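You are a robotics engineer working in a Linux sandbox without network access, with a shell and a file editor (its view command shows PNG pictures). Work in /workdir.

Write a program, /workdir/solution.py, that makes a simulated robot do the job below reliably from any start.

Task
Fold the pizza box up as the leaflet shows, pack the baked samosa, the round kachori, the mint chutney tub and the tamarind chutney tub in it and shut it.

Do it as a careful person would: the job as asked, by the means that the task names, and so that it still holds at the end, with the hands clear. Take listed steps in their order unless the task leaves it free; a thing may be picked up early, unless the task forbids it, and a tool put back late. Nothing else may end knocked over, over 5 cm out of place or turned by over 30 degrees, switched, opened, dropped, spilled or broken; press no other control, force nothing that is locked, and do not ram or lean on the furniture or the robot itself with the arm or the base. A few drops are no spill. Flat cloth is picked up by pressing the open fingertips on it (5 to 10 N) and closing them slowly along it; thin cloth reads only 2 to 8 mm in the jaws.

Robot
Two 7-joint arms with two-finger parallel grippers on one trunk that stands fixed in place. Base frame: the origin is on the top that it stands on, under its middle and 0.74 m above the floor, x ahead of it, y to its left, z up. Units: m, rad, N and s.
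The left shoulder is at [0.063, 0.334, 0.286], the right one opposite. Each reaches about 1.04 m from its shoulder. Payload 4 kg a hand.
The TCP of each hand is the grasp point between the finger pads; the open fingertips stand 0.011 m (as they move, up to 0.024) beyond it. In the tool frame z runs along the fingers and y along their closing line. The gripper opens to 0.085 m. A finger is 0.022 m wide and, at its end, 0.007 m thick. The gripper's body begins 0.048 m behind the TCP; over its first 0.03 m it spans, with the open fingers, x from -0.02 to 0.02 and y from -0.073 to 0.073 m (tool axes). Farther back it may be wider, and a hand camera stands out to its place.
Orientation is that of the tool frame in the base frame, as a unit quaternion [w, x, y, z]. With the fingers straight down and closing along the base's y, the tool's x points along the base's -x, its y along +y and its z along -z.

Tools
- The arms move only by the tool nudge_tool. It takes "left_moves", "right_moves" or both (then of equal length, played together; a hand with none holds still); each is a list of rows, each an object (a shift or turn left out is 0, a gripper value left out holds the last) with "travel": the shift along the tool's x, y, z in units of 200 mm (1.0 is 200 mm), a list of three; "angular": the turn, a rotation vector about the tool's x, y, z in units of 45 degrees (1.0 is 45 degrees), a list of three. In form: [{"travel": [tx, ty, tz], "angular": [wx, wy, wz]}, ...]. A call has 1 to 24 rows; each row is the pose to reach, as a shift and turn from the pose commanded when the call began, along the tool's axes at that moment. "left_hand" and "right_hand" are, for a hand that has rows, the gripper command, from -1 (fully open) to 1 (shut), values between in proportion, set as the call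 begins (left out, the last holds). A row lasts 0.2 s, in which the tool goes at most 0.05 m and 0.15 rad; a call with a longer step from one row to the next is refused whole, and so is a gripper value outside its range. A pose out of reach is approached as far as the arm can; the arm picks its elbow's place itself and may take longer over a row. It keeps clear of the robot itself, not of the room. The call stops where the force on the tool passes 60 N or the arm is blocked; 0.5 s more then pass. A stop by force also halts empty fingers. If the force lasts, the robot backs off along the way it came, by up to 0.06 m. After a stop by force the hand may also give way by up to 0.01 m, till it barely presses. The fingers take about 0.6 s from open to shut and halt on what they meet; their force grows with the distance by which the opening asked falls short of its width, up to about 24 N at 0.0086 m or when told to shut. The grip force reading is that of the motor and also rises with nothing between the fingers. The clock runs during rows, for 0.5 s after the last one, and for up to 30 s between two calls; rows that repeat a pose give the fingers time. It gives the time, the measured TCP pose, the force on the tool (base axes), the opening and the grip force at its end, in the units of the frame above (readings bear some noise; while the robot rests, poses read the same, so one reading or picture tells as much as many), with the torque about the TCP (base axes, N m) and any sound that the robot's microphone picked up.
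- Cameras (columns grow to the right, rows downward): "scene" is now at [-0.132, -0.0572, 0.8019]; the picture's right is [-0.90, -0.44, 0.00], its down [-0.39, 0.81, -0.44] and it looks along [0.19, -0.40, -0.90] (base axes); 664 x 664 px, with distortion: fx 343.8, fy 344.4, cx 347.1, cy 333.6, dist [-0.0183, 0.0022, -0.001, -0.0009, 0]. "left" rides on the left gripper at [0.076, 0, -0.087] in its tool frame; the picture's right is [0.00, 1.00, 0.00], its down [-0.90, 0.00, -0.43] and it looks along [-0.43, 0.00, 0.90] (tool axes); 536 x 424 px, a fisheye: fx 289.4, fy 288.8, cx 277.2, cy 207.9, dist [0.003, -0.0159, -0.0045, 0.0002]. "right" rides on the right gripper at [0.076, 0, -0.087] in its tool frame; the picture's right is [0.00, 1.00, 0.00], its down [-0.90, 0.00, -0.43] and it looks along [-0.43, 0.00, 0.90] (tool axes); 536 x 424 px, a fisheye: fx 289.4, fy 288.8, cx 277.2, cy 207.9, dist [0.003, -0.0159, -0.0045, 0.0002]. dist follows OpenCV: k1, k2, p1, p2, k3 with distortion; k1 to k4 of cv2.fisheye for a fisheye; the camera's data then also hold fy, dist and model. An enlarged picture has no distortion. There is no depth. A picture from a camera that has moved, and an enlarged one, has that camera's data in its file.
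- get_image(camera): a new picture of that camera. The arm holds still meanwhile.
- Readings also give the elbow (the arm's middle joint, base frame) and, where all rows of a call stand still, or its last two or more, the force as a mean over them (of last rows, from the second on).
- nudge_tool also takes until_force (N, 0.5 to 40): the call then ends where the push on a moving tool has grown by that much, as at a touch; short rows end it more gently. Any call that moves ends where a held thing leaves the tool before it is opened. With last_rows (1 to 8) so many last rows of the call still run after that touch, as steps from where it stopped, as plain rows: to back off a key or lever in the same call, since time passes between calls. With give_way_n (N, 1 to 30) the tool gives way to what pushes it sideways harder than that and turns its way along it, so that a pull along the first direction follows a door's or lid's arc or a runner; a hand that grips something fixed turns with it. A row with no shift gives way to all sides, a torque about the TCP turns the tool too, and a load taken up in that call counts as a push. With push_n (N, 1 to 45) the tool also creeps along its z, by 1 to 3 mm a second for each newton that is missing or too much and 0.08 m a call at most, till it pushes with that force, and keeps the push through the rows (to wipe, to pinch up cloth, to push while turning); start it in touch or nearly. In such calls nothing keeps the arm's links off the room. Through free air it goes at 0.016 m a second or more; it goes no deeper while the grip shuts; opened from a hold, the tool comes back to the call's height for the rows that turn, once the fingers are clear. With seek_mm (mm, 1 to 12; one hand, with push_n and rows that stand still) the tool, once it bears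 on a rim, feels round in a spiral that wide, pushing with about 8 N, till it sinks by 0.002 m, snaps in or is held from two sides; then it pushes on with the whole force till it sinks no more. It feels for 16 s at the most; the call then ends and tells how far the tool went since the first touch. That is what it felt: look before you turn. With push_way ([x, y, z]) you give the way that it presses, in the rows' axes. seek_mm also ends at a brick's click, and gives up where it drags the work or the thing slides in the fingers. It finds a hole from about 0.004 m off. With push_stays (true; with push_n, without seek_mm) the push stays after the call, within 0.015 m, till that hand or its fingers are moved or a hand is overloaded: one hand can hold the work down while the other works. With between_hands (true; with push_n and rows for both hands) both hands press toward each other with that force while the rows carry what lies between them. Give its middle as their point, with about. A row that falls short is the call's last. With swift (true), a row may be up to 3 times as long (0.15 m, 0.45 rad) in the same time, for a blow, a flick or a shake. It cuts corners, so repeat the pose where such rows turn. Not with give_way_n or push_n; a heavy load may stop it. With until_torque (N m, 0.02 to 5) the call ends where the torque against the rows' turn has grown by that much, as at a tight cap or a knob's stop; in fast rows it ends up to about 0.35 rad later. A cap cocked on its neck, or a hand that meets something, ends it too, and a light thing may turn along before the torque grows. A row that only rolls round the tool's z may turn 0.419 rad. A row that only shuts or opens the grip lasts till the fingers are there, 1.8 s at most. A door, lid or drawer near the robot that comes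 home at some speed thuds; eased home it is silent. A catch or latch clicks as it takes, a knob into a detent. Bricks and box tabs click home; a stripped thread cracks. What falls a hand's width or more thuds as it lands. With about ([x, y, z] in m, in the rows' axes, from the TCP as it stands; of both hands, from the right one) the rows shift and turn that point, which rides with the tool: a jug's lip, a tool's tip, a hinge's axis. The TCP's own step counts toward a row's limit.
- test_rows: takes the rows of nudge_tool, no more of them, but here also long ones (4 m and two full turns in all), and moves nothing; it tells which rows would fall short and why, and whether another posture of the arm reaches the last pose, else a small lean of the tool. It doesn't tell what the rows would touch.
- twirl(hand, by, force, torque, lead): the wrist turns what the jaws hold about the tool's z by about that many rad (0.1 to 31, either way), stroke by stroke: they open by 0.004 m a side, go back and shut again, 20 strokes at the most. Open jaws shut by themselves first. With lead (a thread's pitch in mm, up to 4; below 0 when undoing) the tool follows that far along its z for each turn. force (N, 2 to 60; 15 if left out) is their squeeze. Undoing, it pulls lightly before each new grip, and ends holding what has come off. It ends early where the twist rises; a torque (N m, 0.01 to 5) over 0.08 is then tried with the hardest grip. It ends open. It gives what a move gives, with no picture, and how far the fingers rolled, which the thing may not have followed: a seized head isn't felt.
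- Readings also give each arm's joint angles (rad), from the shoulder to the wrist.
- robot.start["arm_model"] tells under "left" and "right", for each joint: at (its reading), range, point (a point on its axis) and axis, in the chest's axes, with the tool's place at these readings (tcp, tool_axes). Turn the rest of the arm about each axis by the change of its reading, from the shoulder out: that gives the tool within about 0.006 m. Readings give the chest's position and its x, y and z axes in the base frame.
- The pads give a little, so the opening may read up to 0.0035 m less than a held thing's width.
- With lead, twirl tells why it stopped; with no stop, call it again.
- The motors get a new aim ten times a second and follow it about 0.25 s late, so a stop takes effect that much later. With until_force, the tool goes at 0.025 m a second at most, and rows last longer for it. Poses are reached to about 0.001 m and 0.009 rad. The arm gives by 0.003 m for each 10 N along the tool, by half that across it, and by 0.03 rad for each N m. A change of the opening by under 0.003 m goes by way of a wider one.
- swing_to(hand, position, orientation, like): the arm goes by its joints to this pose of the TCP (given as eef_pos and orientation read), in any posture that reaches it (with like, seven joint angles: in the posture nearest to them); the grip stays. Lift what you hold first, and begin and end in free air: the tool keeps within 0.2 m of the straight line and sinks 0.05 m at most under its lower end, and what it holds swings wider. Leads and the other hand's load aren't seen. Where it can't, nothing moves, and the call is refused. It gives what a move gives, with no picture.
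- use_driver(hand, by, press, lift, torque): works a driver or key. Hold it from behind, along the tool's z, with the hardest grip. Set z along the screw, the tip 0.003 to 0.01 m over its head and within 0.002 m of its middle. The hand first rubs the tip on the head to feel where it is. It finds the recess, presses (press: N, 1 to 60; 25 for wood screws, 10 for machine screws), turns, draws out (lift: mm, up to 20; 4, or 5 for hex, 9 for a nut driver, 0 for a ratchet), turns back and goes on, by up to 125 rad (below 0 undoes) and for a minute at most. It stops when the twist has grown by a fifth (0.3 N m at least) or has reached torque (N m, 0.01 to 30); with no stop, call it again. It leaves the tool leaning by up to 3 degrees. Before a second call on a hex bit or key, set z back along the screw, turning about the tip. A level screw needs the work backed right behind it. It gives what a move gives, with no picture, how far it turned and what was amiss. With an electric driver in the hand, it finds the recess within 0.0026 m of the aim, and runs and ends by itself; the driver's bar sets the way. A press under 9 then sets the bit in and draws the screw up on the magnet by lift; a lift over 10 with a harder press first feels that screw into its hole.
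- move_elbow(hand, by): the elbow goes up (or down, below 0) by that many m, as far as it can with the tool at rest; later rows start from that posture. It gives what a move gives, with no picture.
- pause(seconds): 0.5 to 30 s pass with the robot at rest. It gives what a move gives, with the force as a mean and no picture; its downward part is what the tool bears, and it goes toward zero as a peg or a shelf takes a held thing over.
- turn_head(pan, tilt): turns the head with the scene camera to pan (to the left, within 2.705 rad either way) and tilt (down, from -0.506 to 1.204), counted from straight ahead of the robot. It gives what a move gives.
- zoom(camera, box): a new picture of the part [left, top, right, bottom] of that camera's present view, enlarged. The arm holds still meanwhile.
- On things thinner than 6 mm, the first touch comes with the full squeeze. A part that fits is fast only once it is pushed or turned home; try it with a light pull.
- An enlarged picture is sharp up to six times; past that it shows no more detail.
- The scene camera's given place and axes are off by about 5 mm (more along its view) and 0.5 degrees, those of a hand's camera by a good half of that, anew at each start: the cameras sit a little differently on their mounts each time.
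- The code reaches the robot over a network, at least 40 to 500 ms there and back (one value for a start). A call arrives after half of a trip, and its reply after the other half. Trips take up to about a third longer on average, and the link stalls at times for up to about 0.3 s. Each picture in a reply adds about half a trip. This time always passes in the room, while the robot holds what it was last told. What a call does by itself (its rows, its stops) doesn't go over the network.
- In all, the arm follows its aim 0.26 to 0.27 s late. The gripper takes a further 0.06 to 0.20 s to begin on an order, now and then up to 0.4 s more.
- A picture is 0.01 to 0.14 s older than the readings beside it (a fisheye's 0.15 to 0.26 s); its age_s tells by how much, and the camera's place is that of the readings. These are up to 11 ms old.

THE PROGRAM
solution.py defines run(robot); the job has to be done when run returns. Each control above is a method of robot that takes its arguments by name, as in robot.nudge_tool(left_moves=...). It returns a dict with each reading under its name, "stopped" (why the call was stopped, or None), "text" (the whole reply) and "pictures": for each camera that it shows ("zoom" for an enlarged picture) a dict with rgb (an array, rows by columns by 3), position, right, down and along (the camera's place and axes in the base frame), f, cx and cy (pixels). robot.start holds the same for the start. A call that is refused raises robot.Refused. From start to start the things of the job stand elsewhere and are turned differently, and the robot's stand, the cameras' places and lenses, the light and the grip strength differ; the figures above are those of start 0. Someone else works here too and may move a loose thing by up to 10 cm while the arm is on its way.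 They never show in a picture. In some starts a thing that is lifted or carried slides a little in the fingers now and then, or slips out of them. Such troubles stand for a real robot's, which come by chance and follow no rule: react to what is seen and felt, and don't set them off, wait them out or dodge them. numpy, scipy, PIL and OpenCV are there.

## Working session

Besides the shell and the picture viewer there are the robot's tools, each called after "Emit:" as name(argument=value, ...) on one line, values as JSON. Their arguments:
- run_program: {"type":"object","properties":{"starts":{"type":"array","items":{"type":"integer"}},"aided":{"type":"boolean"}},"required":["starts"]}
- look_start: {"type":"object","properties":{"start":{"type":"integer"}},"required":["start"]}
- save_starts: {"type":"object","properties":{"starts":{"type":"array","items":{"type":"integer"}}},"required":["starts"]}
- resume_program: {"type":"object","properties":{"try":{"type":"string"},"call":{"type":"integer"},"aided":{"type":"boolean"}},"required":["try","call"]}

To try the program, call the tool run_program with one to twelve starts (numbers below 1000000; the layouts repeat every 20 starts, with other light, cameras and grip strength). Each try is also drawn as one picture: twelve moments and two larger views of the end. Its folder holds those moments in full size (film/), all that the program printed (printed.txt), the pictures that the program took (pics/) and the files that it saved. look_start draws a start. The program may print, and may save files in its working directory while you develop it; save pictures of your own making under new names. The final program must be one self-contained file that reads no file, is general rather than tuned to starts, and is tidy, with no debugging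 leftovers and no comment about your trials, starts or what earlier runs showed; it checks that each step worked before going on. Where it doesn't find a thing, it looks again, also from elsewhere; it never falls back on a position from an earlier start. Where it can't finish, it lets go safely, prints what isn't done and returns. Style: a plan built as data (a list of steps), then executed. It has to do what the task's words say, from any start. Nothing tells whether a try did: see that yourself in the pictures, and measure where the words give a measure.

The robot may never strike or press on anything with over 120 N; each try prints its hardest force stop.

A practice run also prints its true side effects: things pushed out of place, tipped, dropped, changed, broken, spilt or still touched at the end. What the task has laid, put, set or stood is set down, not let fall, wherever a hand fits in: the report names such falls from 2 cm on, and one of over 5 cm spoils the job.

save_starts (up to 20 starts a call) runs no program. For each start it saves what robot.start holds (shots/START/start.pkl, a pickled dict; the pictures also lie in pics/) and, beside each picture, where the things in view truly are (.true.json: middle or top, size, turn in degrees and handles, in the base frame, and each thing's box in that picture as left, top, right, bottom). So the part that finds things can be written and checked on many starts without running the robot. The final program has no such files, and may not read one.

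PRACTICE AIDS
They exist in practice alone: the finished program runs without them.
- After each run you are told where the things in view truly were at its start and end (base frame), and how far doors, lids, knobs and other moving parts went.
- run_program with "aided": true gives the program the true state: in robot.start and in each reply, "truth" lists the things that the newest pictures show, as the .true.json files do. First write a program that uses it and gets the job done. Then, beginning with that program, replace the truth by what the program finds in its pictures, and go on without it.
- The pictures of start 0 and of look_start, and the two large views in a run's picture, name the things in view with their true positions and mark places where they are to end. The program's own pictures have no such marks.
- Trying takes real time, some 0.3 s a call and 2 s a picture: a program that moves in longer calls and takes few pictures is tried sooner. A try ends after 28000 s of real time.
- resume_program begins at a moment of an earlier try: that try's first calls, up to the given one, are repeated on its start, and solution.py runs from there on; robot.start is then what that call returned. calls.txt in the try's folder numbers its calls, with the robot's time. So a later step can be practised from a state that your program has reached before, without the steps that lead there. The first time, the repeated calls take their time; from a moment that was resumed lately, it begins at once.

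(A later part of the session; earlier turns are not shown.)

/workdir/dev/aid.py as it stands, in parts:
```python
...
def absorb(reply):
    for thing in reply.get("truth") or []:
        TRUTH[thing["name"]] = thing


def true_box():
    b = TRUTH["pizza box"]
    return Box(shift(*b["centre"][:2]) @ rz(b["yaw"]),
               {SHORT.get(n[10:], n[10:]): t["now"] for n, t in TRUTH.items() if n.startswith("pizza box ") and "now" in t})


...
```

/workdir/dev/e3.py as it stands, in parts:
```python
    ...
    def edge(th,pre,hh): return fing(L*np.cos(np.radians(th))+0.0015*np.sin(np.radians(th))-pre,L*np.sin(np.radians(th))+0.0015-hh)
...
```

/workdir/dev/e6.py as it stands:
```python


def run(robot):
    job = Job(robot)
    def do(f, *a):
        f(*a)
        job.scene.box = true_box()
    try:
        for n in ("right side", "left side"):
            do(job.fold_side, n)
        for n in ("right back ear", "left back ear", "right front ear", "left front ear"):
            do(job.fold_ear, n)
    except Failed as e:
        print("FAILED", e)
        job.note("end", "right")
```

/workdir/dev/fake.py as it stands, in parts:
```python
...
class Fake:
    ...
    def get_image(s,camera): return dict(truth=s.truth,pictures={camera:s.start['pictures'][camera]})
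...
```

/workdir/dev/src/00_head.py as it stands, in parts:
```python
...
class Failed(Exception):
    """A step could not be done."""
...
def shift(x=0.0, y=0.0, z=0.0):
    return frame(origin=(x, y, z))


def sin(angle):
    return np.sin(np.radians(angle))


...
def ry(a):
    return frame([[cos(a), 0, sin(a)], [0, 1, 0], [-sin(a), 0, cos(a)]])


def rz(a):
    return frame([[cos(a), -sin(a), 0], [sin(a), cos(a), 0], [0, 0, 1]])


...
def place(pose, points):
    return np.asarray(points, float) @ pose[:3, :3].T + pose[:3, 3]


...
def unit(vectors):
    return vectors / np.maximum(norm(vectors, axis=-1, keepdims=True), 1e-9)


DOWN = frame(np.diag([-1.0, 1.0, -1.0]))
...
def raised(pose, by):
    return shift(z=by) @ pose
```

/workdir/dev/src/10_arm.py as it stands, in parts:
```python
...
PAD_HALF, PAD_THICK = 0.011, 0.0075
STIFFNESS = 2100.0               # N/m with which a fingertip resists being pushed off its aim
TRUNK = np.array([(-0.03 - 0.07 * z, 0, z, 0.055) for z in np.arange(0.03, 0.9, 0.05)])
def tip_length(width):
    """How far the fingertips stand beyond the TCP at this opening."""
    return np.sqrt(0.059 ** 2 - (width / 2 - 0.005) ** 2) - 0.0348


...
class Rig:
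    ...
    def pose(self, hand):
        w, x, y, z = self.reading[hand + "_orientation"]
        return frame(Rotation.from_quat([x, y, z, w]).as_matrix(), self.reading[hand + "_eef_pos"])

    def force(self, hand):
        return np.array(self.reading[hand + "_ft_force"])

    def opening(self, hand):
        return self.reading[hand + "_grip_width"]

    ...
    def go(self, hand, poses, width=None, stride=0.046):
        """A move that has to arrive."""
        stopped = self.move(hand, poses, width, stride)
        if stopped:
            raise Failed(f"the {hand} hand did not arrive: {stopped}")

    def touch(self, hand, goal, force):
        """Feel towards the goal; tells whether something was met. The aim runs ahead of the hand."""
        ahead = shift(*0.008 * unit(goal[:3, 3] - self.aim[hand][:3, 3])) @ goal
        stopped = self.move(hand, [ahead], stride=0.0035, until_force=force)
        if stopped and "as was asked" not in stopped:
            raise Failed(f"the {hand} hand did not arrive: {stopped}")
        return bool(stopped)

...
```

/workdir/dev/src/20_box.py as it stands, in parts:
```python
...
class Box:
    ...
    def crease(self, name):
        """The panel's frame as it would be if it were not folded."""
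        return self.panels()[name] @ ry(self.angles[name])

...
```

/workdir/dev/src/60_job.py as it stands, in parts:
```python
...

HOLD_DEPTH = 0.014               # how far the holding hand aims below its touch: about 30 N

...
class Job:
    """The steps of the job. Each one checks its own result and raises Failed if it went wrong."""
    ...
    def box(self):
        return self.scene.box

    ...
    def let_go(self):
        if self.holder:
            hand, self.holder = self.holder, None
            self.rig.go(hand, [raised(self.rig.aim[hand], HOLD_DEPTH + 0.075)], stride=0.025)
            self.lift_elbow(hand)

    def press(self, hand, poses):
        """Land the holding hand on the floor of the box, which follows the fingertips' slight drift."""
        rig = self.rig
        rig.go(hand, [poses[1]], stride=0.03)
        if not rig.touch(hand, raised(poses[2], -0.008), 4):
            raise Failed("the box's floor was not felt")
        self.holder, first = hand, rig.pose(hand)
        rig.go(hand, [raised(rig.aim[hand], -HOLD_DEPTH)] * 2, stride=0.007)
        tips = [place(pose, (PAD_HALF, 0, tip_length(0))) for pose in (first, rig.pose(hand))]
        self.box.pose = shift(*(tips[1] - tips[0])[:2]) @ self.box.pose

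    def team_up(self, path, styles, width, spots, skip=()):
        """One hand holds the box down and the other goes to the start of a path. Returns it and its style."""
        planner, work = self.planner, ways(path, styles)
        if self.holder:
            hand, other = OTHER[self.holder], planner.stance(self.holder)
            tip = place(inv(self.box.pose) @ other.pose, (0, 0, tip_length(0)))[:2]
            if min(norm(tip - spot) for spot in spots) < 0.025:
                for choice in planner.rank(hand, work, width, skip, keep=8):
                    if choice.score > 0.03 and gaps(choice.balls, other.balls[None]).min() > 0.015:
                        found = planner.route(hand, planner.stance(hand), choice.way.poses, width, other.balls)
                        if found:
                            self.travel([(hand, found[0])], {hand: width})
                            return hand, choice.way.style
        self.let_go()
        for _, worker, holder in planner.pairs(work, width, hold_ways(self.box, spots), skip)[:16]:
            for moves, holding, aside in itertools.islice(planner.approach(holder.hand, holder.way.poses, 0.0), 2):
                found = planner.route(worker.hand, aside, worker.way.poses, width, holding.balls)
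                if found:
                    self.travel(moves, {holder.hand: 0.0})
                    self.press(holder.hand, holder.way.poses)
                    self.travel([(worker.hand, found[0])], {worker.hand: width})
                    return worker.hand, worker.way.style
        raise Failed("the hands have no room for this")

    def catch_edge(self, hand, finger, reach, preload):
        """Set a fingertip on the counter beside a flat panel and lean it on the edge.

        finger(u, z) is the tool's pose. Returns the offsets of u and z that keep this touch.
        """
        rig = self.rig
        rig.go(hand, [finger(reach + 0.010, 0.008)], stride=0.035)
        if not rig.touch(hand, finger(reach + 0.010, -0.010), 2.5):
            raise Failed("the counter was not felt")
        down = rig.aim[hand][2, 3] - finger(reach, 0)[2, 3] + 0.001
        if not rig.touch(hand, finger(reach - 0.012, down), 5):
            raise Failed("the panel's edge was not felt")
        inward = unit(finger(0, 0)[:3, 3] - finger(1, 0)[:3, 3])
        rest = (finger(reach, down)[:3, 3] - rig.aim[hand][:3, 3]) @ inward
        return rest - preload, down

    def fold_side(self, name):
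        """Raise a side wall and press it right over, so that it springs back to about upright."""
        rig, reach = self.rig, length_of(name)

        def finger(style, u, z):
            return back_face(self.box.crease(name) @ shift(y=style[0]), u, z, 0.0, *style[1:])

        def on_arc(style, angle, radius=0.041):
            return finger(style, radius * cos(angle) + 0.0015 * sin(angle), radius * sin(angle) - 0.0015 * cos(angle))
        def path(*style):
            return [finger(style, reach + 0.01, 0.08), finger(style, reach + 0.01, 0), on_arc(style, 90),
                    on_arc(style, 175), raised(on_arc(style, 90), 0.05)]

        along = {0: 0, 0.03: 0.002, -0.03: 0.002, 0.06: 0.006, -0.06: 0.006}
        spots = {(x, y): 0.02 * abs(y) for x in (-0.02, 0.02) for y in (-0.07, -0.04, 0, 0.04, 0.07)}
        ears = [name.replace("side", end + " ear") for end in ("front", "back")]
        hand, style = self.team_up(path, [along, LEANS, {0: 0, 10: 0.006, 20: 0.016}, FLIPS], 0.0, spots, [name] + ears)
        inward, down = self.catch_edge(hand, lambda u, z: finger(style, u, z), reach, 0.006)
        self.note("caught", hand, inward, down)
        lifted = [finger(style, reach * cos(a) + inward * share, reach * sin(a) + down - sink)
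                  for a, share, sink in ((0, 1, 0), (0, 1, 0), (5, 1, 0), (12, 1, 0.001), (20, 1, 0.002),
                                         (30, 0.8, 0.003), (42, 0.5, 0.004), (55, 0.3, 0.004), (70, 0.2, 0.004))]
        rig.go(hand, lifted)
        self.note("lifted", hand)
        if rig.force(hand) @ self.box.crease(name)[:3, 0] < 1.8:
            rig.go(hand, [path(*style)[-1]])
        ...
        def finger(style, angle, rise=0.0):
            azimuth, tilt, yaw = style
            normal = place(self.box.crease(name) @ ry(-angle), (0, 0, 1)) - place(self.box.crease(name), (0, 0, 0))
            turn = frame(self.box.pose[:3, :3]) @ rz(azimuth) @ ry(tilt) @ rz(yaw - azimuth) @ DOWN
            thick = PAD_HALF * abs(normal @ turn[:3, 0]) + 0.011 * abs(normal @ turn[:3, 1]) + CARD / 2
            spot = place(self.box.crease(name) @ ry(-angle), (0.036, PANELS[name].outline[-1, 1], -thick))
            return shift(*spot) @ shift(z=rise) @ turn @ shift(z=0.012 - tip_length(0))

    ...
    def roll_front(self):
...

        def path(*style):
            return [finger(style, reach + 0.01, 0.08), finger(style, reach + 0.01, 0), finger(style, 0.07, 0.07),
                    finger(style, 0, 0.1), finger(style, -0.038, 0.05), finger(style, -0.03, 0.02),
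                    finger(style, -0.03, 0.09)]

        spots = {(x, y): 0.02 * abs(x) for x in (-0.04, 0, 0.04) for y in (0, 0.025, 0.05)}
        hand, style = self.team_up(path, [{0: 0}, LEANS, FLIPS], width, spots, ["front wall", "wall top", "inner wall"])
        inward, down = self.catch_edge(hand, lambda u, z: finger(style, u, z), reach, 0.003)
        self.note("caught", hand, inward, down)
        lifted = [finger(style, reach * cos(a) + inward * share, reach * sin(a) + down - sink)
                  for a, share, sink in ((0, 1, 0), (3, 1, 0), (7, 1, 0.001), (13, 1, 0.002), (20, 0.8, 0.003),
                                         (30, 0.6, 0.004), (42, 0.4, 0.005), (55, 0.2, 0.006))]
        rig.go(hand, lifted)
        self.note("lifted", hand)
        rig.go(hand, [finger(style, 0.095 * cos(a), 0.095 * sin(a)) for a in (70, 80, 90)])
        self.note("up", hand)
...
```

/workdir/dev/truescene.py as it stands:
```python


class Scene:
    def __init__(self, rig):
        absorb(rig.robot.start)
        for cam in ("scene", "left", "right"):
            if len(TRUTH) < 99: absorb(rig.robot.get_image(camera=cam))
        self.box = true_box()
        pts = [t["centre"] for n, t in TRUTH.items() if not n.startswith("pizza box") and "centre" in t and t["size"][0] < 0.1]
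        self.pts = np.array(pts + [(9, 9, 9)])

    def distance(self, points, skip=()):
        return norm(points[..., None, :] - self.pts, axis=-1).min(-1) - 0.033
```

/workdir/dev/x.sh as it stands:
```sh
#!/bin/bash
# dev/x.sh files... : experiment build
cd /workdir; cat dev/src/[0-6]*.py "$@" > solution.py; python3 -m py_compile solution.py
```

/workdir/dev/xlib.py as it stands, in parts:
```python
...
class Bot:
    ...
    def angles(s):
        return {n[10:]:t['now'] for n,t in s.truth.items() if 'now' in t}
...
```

Emit:
run_program(starts=[3], aided=true)

```text
start 3: the program ran to its end; ended at 31 s after 18 calls; force stops 0; side effects: home box is still touched; picture: runs/017_start3/film.png
truly, at the start (base frame, m): pizza box middle [0.246, -0.214, 0.002], turned -4.0 degrees; baked samosa middle [0.037, 0.167, 0.013], turned -169.0 degrees; pizza box inside top [0.246, -0.212, 0.003], turned -4.0 degrees; round kachori middle [0.287, 0.276, 0.014], turned 102.0 degrees; mint chutney tub middle [0.167, 0.204, 0.016], turned -11.0 degrees; tamarind chutney tub middle [0.356, 0.193, 0.016], turned -114.0 degrees; pizza box right lid wing middle [0.369, 0.021, 0.002], turned to 0.0 degrees (shut 90.0, open 0.0); pizza box right back ear middle [0.371, -0.1, 0.002], turned to 0.0 degrees (shut 90.0, open 0.0); pizza box lid middle [0.262, 0.025, 0.002], turned to 0.0 degrees (shut 90.0, open 0.0); pizza box back wall middle [0.254, -0.092, 0.002], turned to -0.0 degrees (shut 90.0, open 0.0); pizza box lid flap middle [0.27, 0.137, 0.002], turned to 0.0 degrees (shut 90.0, open 0.0); pizza box right side middle [0.363, -0.222, 0.002], turned to 0.0 degrees (shut 90.0, open 0.0); pizza box left lid wing middle [0.156, 0.036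, 0.002], turned to 0.0 degrees (shut 90.0, open 0.0); pizza box left back ear middle [0.137, -0.084, 0.002], turned to 0.0 degrees (shut 90.0, open 0.0); pink cone lid middle [0.295, 0.425, 0.01], turned 90.0 degrees; brown cone lid middle [0.295, 0.515, 0.01], turned 90.0 degrees
truly, at the end (base frame, m): pizza box middle [0.243, -0.213, 0.002], turned -4.0 degrees; baked samosa middle [0.037, 0.167, 0.013], turned -169.0 degrees; pizza box inside top [0.243, -0.211, 0.003], turned -4.0 degrees; round kachori middle [0.287, 0.276, 0.014], turned 102.0 degrees; mint chutney tub middle [0.167, 0.204, 0.016], turned -11.0 degrees; tamarind chutney tub middle [0.356, 0.193, 0.016], turned -114.0 degrees; pizza box back wall middle [0.252, -0.091, 0.002], turned to 0.0 degrees (shut 90.0, open 0.0); pizza box right side middle [0.36, -0.222, 0.002], turned to 0.0 degrees (shut 90.0, open 0.0); pizza box left back ear middle [0.136, -0.083, 0.002], turned to 0.1 degrees (shut 90.0, open 0.0); pizza box right back ear middle [0.369, -0.1, 0.002], turned to 0.1 degrees (shut 90.0, open 0.0); pizza box left side middle [0.126, -0.204, 0.002], turned to 0.1 degrees (shut 90.0, open 0.0); pizza box lid middle [0.261, 0.026, 0.002], turned to -0.0 degrees (shut 90.0, open 0.0); pizza box right front ear middle [0.351, -0.344, 0.002], turned to 0.0 degrees (shut 90.0, open 0.0); pizza box left lid wing middle [0.154, 0.037, 0.002], turned to 0.0 degrees (shut 90.0, open 0.0); pizza box right lid wing middle [0.368, 0.021, 0.002], turned to 0.0 degrees (shut 90.0, open 0.0); pizza box front wall middle [0.234, -0.335, 0.002], turned to 0.0 degrees (shut 90.0, open 0.0)
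truly, parts that move: pizza box right lid wing turns from 90 (shut) to 0 (open) degrees: 0 at the start, 0 to 0 on the way, 0 at the end; pizza box right back ear turns from 90 (shut) to 0 (open) degrees: 0 at the start, 0 to 0.1 on the way, 0.1 at the end; pizza box lid turns from 90 (shut) to 0 (open) degrees: 0 at the start, -0.1 to 0 on the way, -0 at the end; pizza box back wall turns from 90 (shut) to 0 (open) degrees: -0 at the start, -0 to 0.1 on the way, 0 at the end; pizza box lid flap turns from 90 (shut) to 0 (open) degrees: 0 at the start, 0 to 0 on the way, 0 at the end; pizza box right side turns from 90 (shut) to 0 (open) degrees: 0 at the start, 0 to 0.1 on the way, 0 at the end; pizza box left lid wing turns from 90 (shut) to 0 (open) degrees: 0 at the start, 0 to 0 on the way, 0 at the end; pizza box left back ear turns from 90 (shut) to 0 (open) degrees: 0 at the start, 0 to 0.1 on the way, 0.1 at the end
  team ('right', (0, 0, 0, 1)) holder [-0.013  0.079  0.007] [0.22 0.4  0.89] cpu 1.3
28s caught:  | off [0.1545 0.177 ] 0.0 tilt 0 F [ 0.  -0.5  0. ] H 1.1 w 0.0001 -0.0044 -0.0006 
30s lifted:  | off [-2.908   0.9653] 0.0 tilt 0 F [-0.1 -0.   0.2] H 0.6 w 0.0001 
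FAILED its edge slipped off the finger
31s end:  | off [-2.908   0.9653] 0.0 tilt 0 F [-0.1 -0.6 -0.6] H 1.0 w 0.0001
```

```bash
cd /workdir; cat $(ls -d runs/* | tail -1)/log.txt
```

```text
4.8 rt5.5 nudge r n12  tip [180.4 -73.1 309. ] F [ 0.3  0.4 -0.7] O [ 0.  -0.2 -0.2] w 0.0853 
9.7 rt5.0 nudge l n21  tip [114.9 351.9 173.5] F [0.6 1.  0.2] O [-0.1 -0.8 -0.7] w 0.0 
14.4 rt8.0 nudge l n21  tip [-14.9  77.9  73.7] F [ 0.7  0.1 -0.5] O [ 0.2 -1.2  0.1] w 0.0 
15.6 rt2.0 nudge l n3  tip [-13.5  79.2   7.8] F [0.  0.  1.3] O [-0.4  0.4  0. ] w 0.0 
16.7 rt3.4 nudge l n8 4 tip [-13.5  79.5   7.8] F [0.2 0.4 0.6] O [-0.1  0.7  0.6] w 0.0 stopped in row 3 (left hand): the force on the tool changed by as much
17.9 rt2.7 nudge l n3  tip [-13.6  79.3   7.2] F [-2.   7.3 28. ] O [-0.6  0.5  0.2] w 0.0 
23.1 rt12.1 nudge r n23  tip [159.4   1.2  83.2] F [0.9 0.6 0.9] O [-1.7  6.6 28.1] w 0.0001 
24.4 rt4.2 nudge r n3  tip [158.6   2.8   9.8] F [-0.4 -0.7 -0.3] O [-2.5  5.7 27.6] w 0.0001 
26.0 rt4.1 nudge r n8 2.5 tip [160.4   2.2   0. ] F [-0.5  0.8  0.1] O [-0.4  1.5  4. ] w 0.0001 stopped in row 5 (right hand): the force on the tool changed by as muc
27.7 rt4.1 nudge r n9 5 tip [150.5   2.   -0.1] F [ 0.  -0.5  0. ] O [-0.8 -0.3  1.1] w 0.0001 stopped in row 6 (right hand): the force on the tool changed by as muc
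30.2 rt5.9 nudge r n9  tip [115.1   3.7  42.7] F [-0.1 -0.   0.2] O [-0.4 -0.2  0.6] w 0.0001 
31.3 rt2.1 nudge r n2  tip [102.1   0.4  90.1] F [-0.1 -0.6 -0.6] O [0. 0. 1.] w 0.0001 
```

```bash
cd /workdir
python3 - <<'EOF'
p='/workdir/dev/src/60_job.py';s=open(p).read()
a=s.index('    def press(self');b=s.index('    def team_up')
s=s[:a]+'''    def press(self, hand, poses):
        """Land the holding hand on the floor of the box and press straight down."""
        rig = self.rig
        rig.go(hand, [poses[1], raised(poses[2], -0.005), raised(poses[2], -0.005)], stride=0.025)
        self.holder, force = hand, rig.force(hand)
        if force[2] < 3:
            raise Failed("the box's floor was not felt")
        sideways = force[:2] * HOLD_FORCE / max(force[2], 10) / STIFFNESS
        rig.go(hand, [shift(*sideways, (force[2] - HOLD_FORCE) / STIFFNESS) @ rig.aim[hand]], stride=0.005)

'''+s[b:]
a=s.index('    def catch_edge');b=s.index('    def fold_side')
s=s[:a]+'''    def catch_edge(self, hand, finger, reach, force):
        """Set a fingertip on the counter beside a flat panel and lean it on the edge.

        finger(u, z) is the tool's pose. Returns the offset of u that gives this force on the edge.
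        """
        rig = self.rig
        rig.go(hand, [finger(reach + 0.009, 0.006)], stride=0.035)
        rig.trim(hand)
        outward, offset = unit(finger(1, 0)[:3, 3] - finger(0, 0)[:3, 3]), -force / STIFFNESS
        rig.go(hand, [finger(reach + 0.007, -0.002), finger(reach + offset, -0.002)], stride=0.006)
        for _ in range(3):
            felt = rig.force(hand) @ outward
            offset += (felt - force) / STIFFNESS
            if felt > 0.45 * force:
                return offset
            rig.go(hand, [finger(reach + offset, -0.002)], stride=0.004)
        raise Failed("the panel's edge was not felt")

'''+s[b:]
s=s.replace('HOLD_DEPTH = 0.014               # how far the holding hand aims below its touch: about 30 N','HOLD_FORCE = 32.0                # with which the holding hand presses the box on the counter')
s=s.replace('raised(self.rig.aim[hand], HOLD_DEPTH + 0.075)','raised(self.rig.aim[hand], 0.09)')
s=s.replace('''inward, down = self.catch_edge(hand, lambda u, z: finger(style, u, z), reach, 0.006)''','''inward, down = self.catch_edge(hand, lambda u, z: finger(style, u, z), reach, 14), -0.002''')
s=s.replace('''inward, down = self.catch_edge(hand, lambda u, z: finger(style, u, z), reach, 0.003)''','''inward, down = self.catch_edge(hand, lambda u, z: finger(style, u, z), reach, 8), -0.002''')
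open(p,'w').write(s)
p='/workdir/dev/src/10_arm.py';s=open(p).read()
s=s.replace('''    def touch(self''','''    def trim(self, hand):
        """Take the small offset at which a free hand has come to rest out of its next moves."""
        self.aim[hand] = self.pose(hand)

    def touch(self''')
open(p,'w').write(s)
EOF
dev/x.sh dev/aid.py dev/truescene.py dev/e6.py
```

```text
(no output)
```

Emit:
run_program(starts=[3], aided=true)

```text
start 3: the program ran to its end; ended at 28 s after 15 calls; force stops 0; side effects: home box is still touched; home box right side is still touched; picture: runs/018_start3/film.png
truly, at the start (base frame, m): pizza box middle [0.246, -0.214, 0.002], turned -4.0 degrees; baked samosa middle [0.037, 0.167, 0.013], turned -169.0 degrees; pizza box inside top [0.246, -0.212, 0.003], turned -4.0 degrees; round kachori middle [0.287, 0.276, 0.014], turned 102.0 degrees; mint chutney tub middle [0.167, 0.204, 0.016], turned -11.0 degrees; tamarind chutney tub middle [0.356, 0.193, 0.016], turned -114.0 degrees; pizza box right lid wing middle [0.369, 0.021, 0.002], turned to 0.0 degrees (shut 90.0, open 0.0); pizza box right back ear middle [0.371, -0.1, 0.002], turned to 0.0 degrees (shut 90.0, open 0.0); pizza box lid middle [0.262, 0.025, 0.002], turned to 0.0 degrees (shut 90.0, open 0.0); pizza box back wall middle [0.254, -0.092, 0.002], turned to -0.0 degrees (shut 90.0, open 0.0); pizza box lid flap middle [0.27, 0.137, 0.002], turned to 0.0 degrees (shut 90.0, open 0.0); pizza box right side middle [0.363, -0.222, 0.002], turned to 0.0 degrees (shut 90.0, open 0.0); pizza box left lid wing middle [0.156, 0.036, 0.002], turned to 0.0 degrees (shut 90.0, open 0.0); pizza box left back ear middle [0.137, -0.084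, 0.002], turned to 0.0 degrees (shut 90.0, open 0.0); pink cone lid middle [0.295, 0.425, 0.01], turned 90.0 degrees; brown cone lid middle [0.295, 0.515, 0.01], turned 90.0 degrees
truly, at the end (base frame, m): pizza box middle [0.246, -0.214, 0.002], turned -4.0 degrees; baked samosa middle [0.037, 0.167, 0.013], turned -169.0 degrees; pizza box inside top [0.246, -0.212, 0.003], turned -4.0 degrees; round kachori middle [0.287, 0.276, 0.014], turned 102.0 degrees; mint chutney tub middle [0.167, 0.204, 0.016], turned -11.0 degrees; tamarind chutney tub middle [0.356, 0.193, 0.016], turned -114.0 degrees; pizza box right side middle [0.363, -0.222, 0.002], turned to 0.0 degrees (shut 90.0, open 0.0); pizza box back wall middle [0.254, -0.092, 0.002], turned to 0.1 degrees (shut 90.0, open 0.0); pizza box left back ear middle [0.137, -0.084, 0.002], turned to 0.1 degrees (shut 90.0, open 0.0); pizza box right back ear middle [0.371, -0.1, 0.002], turned to 0.1 degrees (shut 90.0, open 0.0); pizza box right front ear middle [0.354, -0.344, 0.002], turned to -0.0 degrees (shut 90.0, open 0.0); pizza box left side middle [0.129, -0.206, 0.002], turned to 0.1 degrees (shut 90.0, open 0.0); pizza box lid middle [0.262, 0.025, 0.002], turned to -0.1 degrees (shut 90.0, open 0.0); pizza box front wall middle [0.237, -0.336, 0.002], turned to -0.0 degrees (shut 90.0, open 0.0); pizza box left lid wing middle [0.156, 0.036, 0.002], turned to -0.0 degrees (shut 90.0, open 0.0); pizza box right lid wing middle [0.369, 0.021, 0.002], turned to -0.0 degrees (shut 90.0, open 0.0)
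truly, parts that move: pizza box right lid wing turns from 90 (shut) to 0 (open) degrees: 0 at the start, 0 to 0 on the way, -0 at the end; pizza box right back ear turns from 90 (shut) to 0 (open) degrees: 0 at the start, 0 to 0.1 on the way, 0.1 at the end; pizza box lid turns from 90 (shut) to 0 (open) degrees: 0 at the start, -0.1 to 0 on the way, -0.1 at the end; pizza box back wall turns from 90 (shut) to 0 (open) degrees: -0 at the start, -0 to 0.1 on the way, 0.1 at the end; pizza box lid flap turns from 90 (shut) to 0 (open) degrees: 0 at the start, 0 to 0 on the way, 0 at the end; pizza box right side turns from 90 (shut) to 0 (open) degrees: 0 at the start, 0 to 0.1 on the way, 0 at the end; pizza box left lid wing turns from 90 (shut) to 0 (open) degrees: 0 at the start, 0 to 0 on the way, -0 at the end; pizza box left back ear turns from 90 (shut) to 0 (open) degrees: 0 at the start, 0 to 0.1 on the way, 0.1 at the end
  team ('right', (0, 0, 0, 1)) holder [-0.013  0.079  0.007] [0.22 0.41 0.89] cpu 1.2
FAILED the panel's edge was not felt
28s end:  | off [ 0. -0.] 0.0 tilt 0 F [ 1.1 -0.   2. ] H 26.5 w 0.0001
```

```bash
cd /workdir; cat $(ls -d runs/* | tail -1)/log.txt | cut -c1-130
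```

```text
4.5 rt5.1 nudge r n12  tip [180.3 -73.5 309. ] F [ 0.3  0.3 -0.7] O [ 0.  -0.2 -0.2] w 0.0853 
9.3 rt5.4 nudge l n21  tip [114.9 351.5 173.4] F [0.5 0.5 0.3] O [ 1.  -0.2  1. ] w 0.0 
14.1 rt7.9 nudge l n21  tip [-15.4  77.3  73.7] F [-0.6  0.5 -0.3] O [-0.3 -0.2  0. ] w 0.0 
15.6 rt3.2 nudge l n5  tip [-13.3  78.7   7.1] F [-2.1  8.4 36.1] O [ 0.3  0.4 -0.6] w 0.0 
16.4 rt2.8 nudge l n1  tip [-13.2  78.8   7.2] F [-0.4  0.9 27.9] O [ 0.2 -0.2  0.1] w 0.0 
21.8 rt8.6 nudge r n23  tip [158.4  -2.5  81.8] F [-0.2  0.9  0.5] O [-1.1  0.4 26.7] w 0.0001 
23.0 rt3.8 nudge r n3  tip [158.3  -3.2   5.1] F [-0.5 -0.6 -1. ] O [-0.4  1.5 27.9] w 0.0001 
24.6 rt3.7 nudge r n5  tip [141.6   4.2   3. ] F [1.6 0.  3.9] O [-1.9  1.2 27. ] w 0.0001 
25.6 rt2.3 nudge r n2  tip [136.9   4.1   3. ] F [1.9 0.2 4.1] O [-1.7  0.9 27.6] w 0.0001 
26.6 rt2.0 nudge r n2  tip [130.8   5.1   3.1] F [ 0.7 -1.5  2.6] O [-2.1  0.7 27.4] w 0.0001 
27.6 rt1.6 nudge r n2  tip [125.5   4.5   2.8] F [ 1.1 -0.   2. ] O [-0.3  0.1 26.5] w 0.0001 
```

```bash
cd /workdir
python3 - <<'EOF'
p='/workdir/dev/src/60_job.py';s=open(p).read()
a=s.index('    def catch_edge');b=s.index('    def fold_side')
s=s[:a]+'''    def catch_edge(self, hand, finger, reach, force):
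        """Set a fingertip on the counter beside a flat panel and lean it on the edge with this force.

        finger(u, z) is the tool's pose. Returns the offsets of u and z that keep up this touch.
        """
        rig, inward, down = self.rig, -force / STIFFNESS, -0.005
        outward = unit(finger(1, 0)[:3, 3] - finger(0, 0)[:3, 3])
        rig.go(hand, [finger(reach + 0.009, 0.004)] + [finger(reach + 0.009, down)] * 2, stride=0.03)
        down += (rig.force(hand)[2] - 3) / STIFFNESS
        for _ in range(3):
            rig.go(hand, [finger(reach + 0.003, down), finger(reach + inward, down)], stride=0.006)
            felt = rig.force(hand) @ outward - 0.5 * max(rig.force(hand)[2], 0)
            inward += (felt - force) / STIFFNESS
            if felt > 0.4 * force:
                return inward, down
        raise Failed("the panel's edge was not felt")

'''+s[b:]
s=s.replace('reach, 14), -0.002','reach, 13)').replace('reach, 8), -0.002','reach, 7)')
open(p,'w').write(s)
p='/workdir/dev/src/10_arm.py';s=open(p).read()
a=s.index('    def trim');b=s.index('    def touch')
s=s[:a]+s[b:]
open(p,'w').write(s)
EOF
dev/x.sh dev/aid.py dev/truescene.py dev/e6.py
```

```text
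(no output)
```

Emit:
run_program(starts=[3], aided=true)

```text
start 3: the program ran to its end; ended at 28 s after 14 calls; force stops 0; side effects: home box is still touched; home box right side is still touched; picture: runs/019_start3/film.png
truly, at the start (base frame, m): pizza box middle [0.246, -0.214, 0.002], turned -4.0 degrees; baked samosa middle [0.037, 0.167, 0.013], turned -169.0 degrees; pizza box inside top [0.246, -0.212, 0.003], turned -4.0 degrees; round kachori middle [0.287, 0.276, 0.014], turned 102.0 degrees; mint chutney tub middle [0.167, 0.204, 0.016], turned -11.0 degrees; tamarind chutney tub middle [0.356, 0.193, 0.016], turned -114.0 degrees; pizza box right lid wing middle [0.369, 0.021, 0.002], turned to 0.0 degrees (shut 90.0, open 0.0); pizza box right back ear middle [0.371, -0.1, 0.002], turned to 0.0 degrees (shut 90.0, open 0.0); pizza box lid middle [0.262, 0.025, 0.002], turned to 0.0 degrees (shut 90.0, open 0.0); pizza box back wall middle [0.254, -0.092, 0.002], turned to -0.0 degrees (shut 90.0, open 0.0); pizza box lid flap middle [0.27, 0.137, 0.002], turned to 0.0 degrees (shut 90.0, open 0.0); pizza box right side middle [0.363, -0.222, 0.002], turned to 0.0 degrees (shut 90.0, open 0.0); pizza box left lid wing middle [0.156, 0.036, 0.002], turned to 0.0 degrees (shut 90.0, open 0.0); pizza box left back ear middle [0.137, -0.084, 0.002], turned to 0.0 degrees (shut 90.0, open 0.0); pink cone lid middle [0.295, 0.425, 0.01], turned 90.0 degrees; brown cone lid middle [0.295, 0.515, 0.01], turned 90.0 degrees
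truly, at the end (base frame, m): pizza box middle [0.246, -0.214, 0.002], turned -4.0 degrees; baked samosa middle [0.037, 0.167, 0.013], turned -169.0 degrees; pizza box inside top [0.246, -0.212, 0.003], turned -4.0 degrees; round kachori middle [0.287, 0.276, 0.014], turned 102.0 degrees; mint chutney tub middle [0.167, 0.204, 0.016], turned -11.0 degrees; tamarind chutney tub middle [0.356, 0.193, 0.016], turned -114.0 degrees; pizza box right side middle [0.363, -0.222, 0.002], turned to 0.1 degrees (shut 90.0, open 0.0); pizza box back wall middle [0.254, -0.092, 0.002], turned to 0.1 degrees (shut 90.0, open 0.0); pizza box left back ear middle [0.137, -0.084, 0.002], turned to 0.2 degrees (shut 90.0, open 0.0); pizza box right front ear middle [0.354, -0.344, 0.002], turned to -0.0 degrees (shut 90.0, open 0.0); pizza box right back ear middle [0.371, -0.1, 0.002], turned to 0.1 degrees (shut 90.0, open 0.0); pizza box left side middle [0.129, -0.206, 0.002], turned to 0.1 degrees (shut 90.0, open 0.0); pizza box lid middle [0.262, 0.025, 0.002], turned to -0.1 degrees (shut 90.0, open 0.0); pizza box front wall middle [0.237, -0.336, 0.002], turned to -0.0 degrees (shut 90.0, open 0.0); pizza box left lid wing middle [0.156, 0.036, 0.002], turned to -0.0 degrees (shut 90.0, open 0.0); pizza box right lid wing middle [0.369, 0.021, 0.002], turned to -0.0 degrees (shut 90.0, open 0.0)
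truly, parts that move: pizza box right lid wing turns from 90 (shut) to 0 (open) degrees: 0 at the start, 0 to 0 on the way, -0 at the end; pizza box right back ear turns from 90 (shut) to 0 (open) degrees: 0 at the start, 0 to 0.1 on the way, 0.1 at the end; pizza box lid turns from 90 (shut) to 0 (open) degrees: 0 at the start, -0.1 to 0 on the way, -0.1 at the end; pizza box back wall turns from 90 (shut) to 0 (open) degrees: -0 at the start, -0 to 0.1 on the way, 0.1 at the end; pizza box lid flap turns from 90 (shut) to 0 (open) degrees: 0 at the start, 0 to 0 on the way, 0 at the end; pizza box right side turns from 90 (shut) to 0 (open) degrees: 0 at the start, 0 to 0.1 on the way, 0.1 at the end; pizza box left lid wing turns from 90 (shut) to 0 (open) degrees: 0 at the start, 0 to 0 on the way, -0 at the end; pizza box left back ear turns from 90 (shut) to 0 (open) degrees: 0 at the start, 0 to 0.2 on the way, 0.2 at the end
  team ('right', (0, 0, 0, 1)) holder [-0.014  0.079  0.007] [0.22 0.4  0.89] cpu 1.1
FAILED the panel's edge was not felt
28s end:  | off [ 0. -0.] 0.0 tilt 0 F [1.  0.3 3.1] H 27.0 w 0.0
```

```bash
cd /workdir; cat $(ls -d runs/* | tail -1)/log.txt | cut -c1-130
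```

```text
4.5 rt3.8 nudge r n12  tip [180.4 -73.1 309. ] F [ 0.3  0.5 -0.7] O [ 0.  -0.2 -0.2] w 0.0853 
9.4 rt6.7 nudge l n21  tip [115.3 351.8 173.7] F [0.1 0.7 0.4] O [ 0.1  0.6 -0.2] w 0.0 
14.2 rt5.4 nudge l n21  tip [-14.8  77.6  73.4] F [-1.2  0.1 -1.2] O [ 0.2 -1.2  0.1] w 0.0 
15.8 rt1.8 nudge l n5  tip [-13.8  79.1   7.1] F [-3.4  8.5 35.6] O [-0.4  0.4  0. ] w 0.0 
16.6 rt2.2 nudge l n1  tip [-13.8  79.1   7.3] F [-0.9  0.6 26.2] O [ 0.4  0.2 -0.1] w 0.0 
21.8 rt11.0 nudge r n23  tip [159.2  -2.2  82. ] F [-0.7 -0.  -0.6] O [-0.8  1.  27.3] w 0.0 
23.4 rt5.0 nudge r n5  tip [157.1  -1.7  -0.1] F [-3.3 -0.4 14.1] O [-0.3  1.  27.3] w 0.0 
24.8 rt3.0 nudge r n4  tip [142.7   0.8   2.8] F [0.8 0.1 1.8] O [-0.7  2.1 27.1] w 0.0 
26.4 rt3.3 nudge r n5  tip [136.2   1.5   2.9] F [-0.9  0.   0.4] O [-1.7  1.  28.4] w 0.0 
28.4 rt4.0 nudge r n7  tip [130.3  -0.8   2.9] F [1.  0.3 3.1] O [-0.4  0.2 27. ] w 0.0 
```

```bash
cd /workdir
python3 - <<'EOF'
p='/workdir/dev/src/60_job.py';s=open(p).read()
s=s.replace("-force / STIFFNESS, -0.005","-force / STIFFNESS - 0.002, -0.004")
s=s.replace("down += (rig.force(hand)[2] - 3) / STIFFNESS","down = min(down + (rig.force(hand)[2] - 5) / STIFFNESS, -0.002)")
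s=s.replace("raised(poses[2], -0.005), raised(poses[2], -0.005)","raised(poses[2], -0.004), raised(poses[2], -0.004)")
open(p,'w').write(s)
p='/workdir/dev/src/10_arm.py';s=open(p).read()
s=s.replace("STIFFNESS = 2100.0 ","STIFFNESS = 4000.0 ")
open(p,'w').write(s)
EOF
dev/x.sh dev/aid.py dev/truescene.py dev/e6.py
```

```text
(no output)
```

Emit:
run_program(starts=[3], aided=true)

```text
start 3: the program ran to its end; ended at 30 s after 17 calls; force stops 0; side effects: home box is still touched; picture: runs/020_start3/film.png
truly, at the start (base frame, m): pizza box middle [0.246, -0.214, 0.002], turned -4.0 degrees; baked samosa middle [0.037, 0.167, 0.013], turned -169.0 degrees; pizza box inside top [0.246, -0.212, 0.003], turned -4.0 degrees; round kachori middle [0.287, 0.276, 0.014], turned 102.0 degrees; mint chutney tub middle [0.167, 0.204, 0.016], turned -11.0 degrees; tamarind chutney tub middle [0.356, 0.193, 0.016], turned -114.0 degrees; pizza box right lid wing middle [0.369, 0.021, 0.002], turned to 0.0 degrees (shut 90.0, open 0.0); pizza box right back ear middle [0.371, -0.1, 0.002], turned to 0.0 degrees (shut 90.0, open 0.0); pizza box lid middle [0.262, 0.025, 0.002], turned to 0.0 degrees (shut 90.0, open 0.0); pizza box back wall middle [0.254, -0.092, 0.002], turned to -0.0 degrees (shut 90.0, open 0.0); pizza box lid flap middle [0.27, 0.137, 0.002], turned to 0.0 degrees (shut 90.0, open 0.0); pizza box right side middle [0.363, -0.222, 0.002], turned to 0.0 degrees (shut 90.0, open 0.0); pizza box left lid wing middle [0.156, 0.036, 0.002], turned to 0.0 degrees (shut 90.0, open 0.0); pizza box left back ear middle [0.137, -0.084, 0.002], turned to 0.0 degrees (shut 90.0, open 0.0); pink cone lid middle [0.295, 0.425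, 0.01], turned 90.0 degrees; brown cone lid middle [0.295, 0.515, 0.01], turned 90.0 degrees
truly, at the end (base frame, m): pizza box middle [0.244, -0.214, 0.001], turned -5.0 degrees; baked samosa middle [0.037, 0.167, 0.013], turned -169.0 degrees; pizza box inside top [0.244, -0.213, 0.003], turned -5.0 degrees; round kachori middle [0.287, 0.276, 0.014], turned 102.0 degrees; mint chutney tub middle [0.167, 0.204, 0.016], turned -11.0 degrees; tamarind chutney tub middle [0.356, 0.193, 0.016], turned -114.0 degrees; pizza box back wall middle [0.254, -0.092, 0.002], turned to 0.3 degrees (shut 90.0, open 0.0); pizza box right side middle [0.361, -0.224, 0.002], turned to 0.2 degrees (shut 90.0, open 0.0); pizza box left back ear middle [0.137, -0.084, 0.002], turned to 0.2 degrees (shut 90.0, open 0.0); pizza box right back ear middle [0.37, -0.102, 0.002], turned to 0.1 degrees (shut 90.0, open 0.0); pizza box left side middle [0.127, -0.205, 0.002], turned to 0.1 degrees (shut 90.0, open 0.0); pizza box lid middle [0.263, 0.024, 0.002], turned to -0.3 degrees (shut 90.0, open 0.0); pizza box right front ear middle [0.351, -0.346, 0.002], turned to -0.0 degrees (shut 90.0, open 0.0); pizza box left lid wing middle [0.157, 0.036, 0.002], turned to -0.0 degrees (shut 90.0, open 0.0); pizza box right lid wing middle [0.37, 0.019, 0.002], turned to -0.0 degrees (shut 90.0, open 0.0); pizza box front wall middle [0.234, -0.336, 0.002], turned to -0.0 degrees (shut 90.0, open 0.0)
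truly, parts that move: pizza box right lid wing turns from 90 (shut) to 0 (open) degrees: 0 at the start, 0 to 0 on the way, -0 at the end; pizza box right back ear turns from 90 (shut) to 0 (open) degrees: 0 at the start, 0 to 0.1 on the way, 0.1 at the end; pizza box lid turns from 90 (shut) to 0 (open) degrees: 0 at the start, -0.3 to 0 on the way, -0.3 at the end; pizza box back wall turns from 90 (shut) to 0 (open) degrees: -0 at the start, -0 to 0.3 on the way, 0.3 at the end; pizza box lid flap turns from 90 (shut) to 0 (open) degrees: 0 at the start, 0 to 0 on the way, 0 at the end; pizza box right side turns from 90 (shut) to 0 (open) degrees: 0 at the start, 0 to 0.8 on the way, 0.2 at the end; pizza box left lid wing turns from 90 (shut) to 0 (open) degrees: 0 at the start, 0 to 0 on the way, -0 at the end; pizza box left back ear turns from 90 (shut) to 0 (open) degrees: 0 at the start, 0 to 0.2 on the way, 0.2 at the end
  team ('right', (0, 0, 0, 1)) holder [-0.014  0.078  0.007] [0.22 0.4  0.89] cpu 1.2
26s caught:  | off [ 0. -0.] 0.0 tilt 0 F [ 7.7 -0.6  0.1] H 29.5 w 0.0 -0.0087 -0.0022 
29s lifted:  | off [-1.9951 -0.1395] -1.0 tilt 0 F [ 0.5  1.  -0.9] H 30.7 w 0.0 
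FAILED its edge slipped off the finger
30s end:  | off [-1.9951 -0.1395] -1.0 tilt 0 F [-0.3 -0.2 -0.4] H 30.3 w 0.0
```

```bash
cd /workdir; cat $(ls -d runs/* | tail -1)/log.txt | cut -c1-130 | tail -n +4
```

```text
15.8 rt2.6 nudge l n5  tip [-13.6  78.5   7.1] F [-2.5  5.9 33.5] O [ 0.3 -0.2  0.2] w 0.0 
16.6 rt3.0 nudge l n1  tip [-13.6  78.6   7.1] F [-2.3  4.4 30.7] O [ 0.4  0.2 -0.1] w 0.0 
21.7 rt12.8 nudge r n23  tip [159.2  -1.8  81.7] F [-0.6  0.5  0.2] O [-2.5  4.3 31.6] w 0.0 
23.3 rt5.4 nudge r n5  tip [158.   -1.4   0.1] F [-2.4  0.  12.1] O [-1.9  3.9 30.9] w 0.0 
24.7 rt3.3 nudge r n4  tip [147.7   0.4   0.2] F [ 6.2 -0.7  2.8] O [-1.3  4.8 30.4] w 0.0 
26.1 rt3.2 nudge r n4  tip [147.3   0.9   0.6] F [ 7.7 -0.6  0.1] O [-1.9  3.5 29.5] w 0.0 
28.6 rt6.0 nudge r n9  tip [113.   -1.4  41.1] F [ 0.5  1.  -0.9] O [-2.3  2.4 30.7] w 0.0 
29.7 rt2.6 nudge r n2  tip [103.8   1.6  91.9] F [-0.3 -0.2 -0.4] O [-2.7  2.4 30.3] w 0.0 
```

```bash
cd /workdir && cat > dev/e7.py <<'EOF'


def run(robot):
    job = Job(robot); rig = job.rig
    name = "right side"; reach = 0.05
    def fin(u, z, y=0.0, w=0.0, out=0.0, narrow=False):
        C = job.box.crease(name) @ shift(u, y, z - 0.0015)
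        if narrow:
            return C @ shift(0.011, 0, tip_length(0)) @ rz(0) @ DOWN
        return C @ shift(z=(0.015 if w == 0 else 0.0075) * sin(max(out, 0))) @ ry(out) @ shift(w / 2 + 0.0075, 0, tip_length(w)) @ rz(90) @ DOWN
    def path(*s): return [fin(0.06, 0.08), fin(0.06, 0), fin(0.04, 0.03)]
    hand, _ = job.team_up(path, [{0: 0}], 0.0, {(0.0, 0.06): 0}, [name])
    def rep(tag):
        absorb(robot.get_image(camera=hand)); b = true_box(); job.scene.box.pose = b.pose
        C = job.box.crease(name)
        tipp = place(inv(C) @ rig.pose(hand), (0, 0, tip_length(rig.opening(hand))))
        print(" ", tag, "ang", b.angles[name], "edge z %.1f" % (50 * sin(b.angles[name])), "tip", (1000 * tipp + (0, 0, 1.5)).round(1), "F", (C[:3, :3].T @ rig.force(hand)).round(1), "w", rig.opening(hand))
    for label, pre, kw in (("closed8", 0.008, {}), ("closed4", 0.004, {}), ("out5", 0.007, dict(out=5)), ("open", 0.008, dict(w=0.03)), ("narrow", 0.006, dict(narrow=True))):
        print(label)
        rig.go(hand, [fin(reach + 0.01, 0.012, **kw), fin(reach + 0.009, 0.004, **kw), fin(reach + 0.009, -0.002, **kw), fin(reach + 0.009, -0.002, **kw), fin(reach + 0.003, -0.0015, **kw), fin(reach - pre, -0.0015, **kw)], width=kw.get("w", 0.0), stride=0.006)
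        rep("caught")
        if label == "closed8":
            z = robot.zoom(camera=hand, box=[232, 230, 322, 310])
        for z in (0.002, 0.005, 0.008, 0.008):
            rig.go(hand, [fin(reach - pre, z, **kw)]); rep(z)
        rig.go(hand, [fin(reach + 0.01, 0.012, **kw)])
EOF
dev/x.sh dev/aid.py dev/truescene.py dev/e7.py
```

```text
(no output)
```

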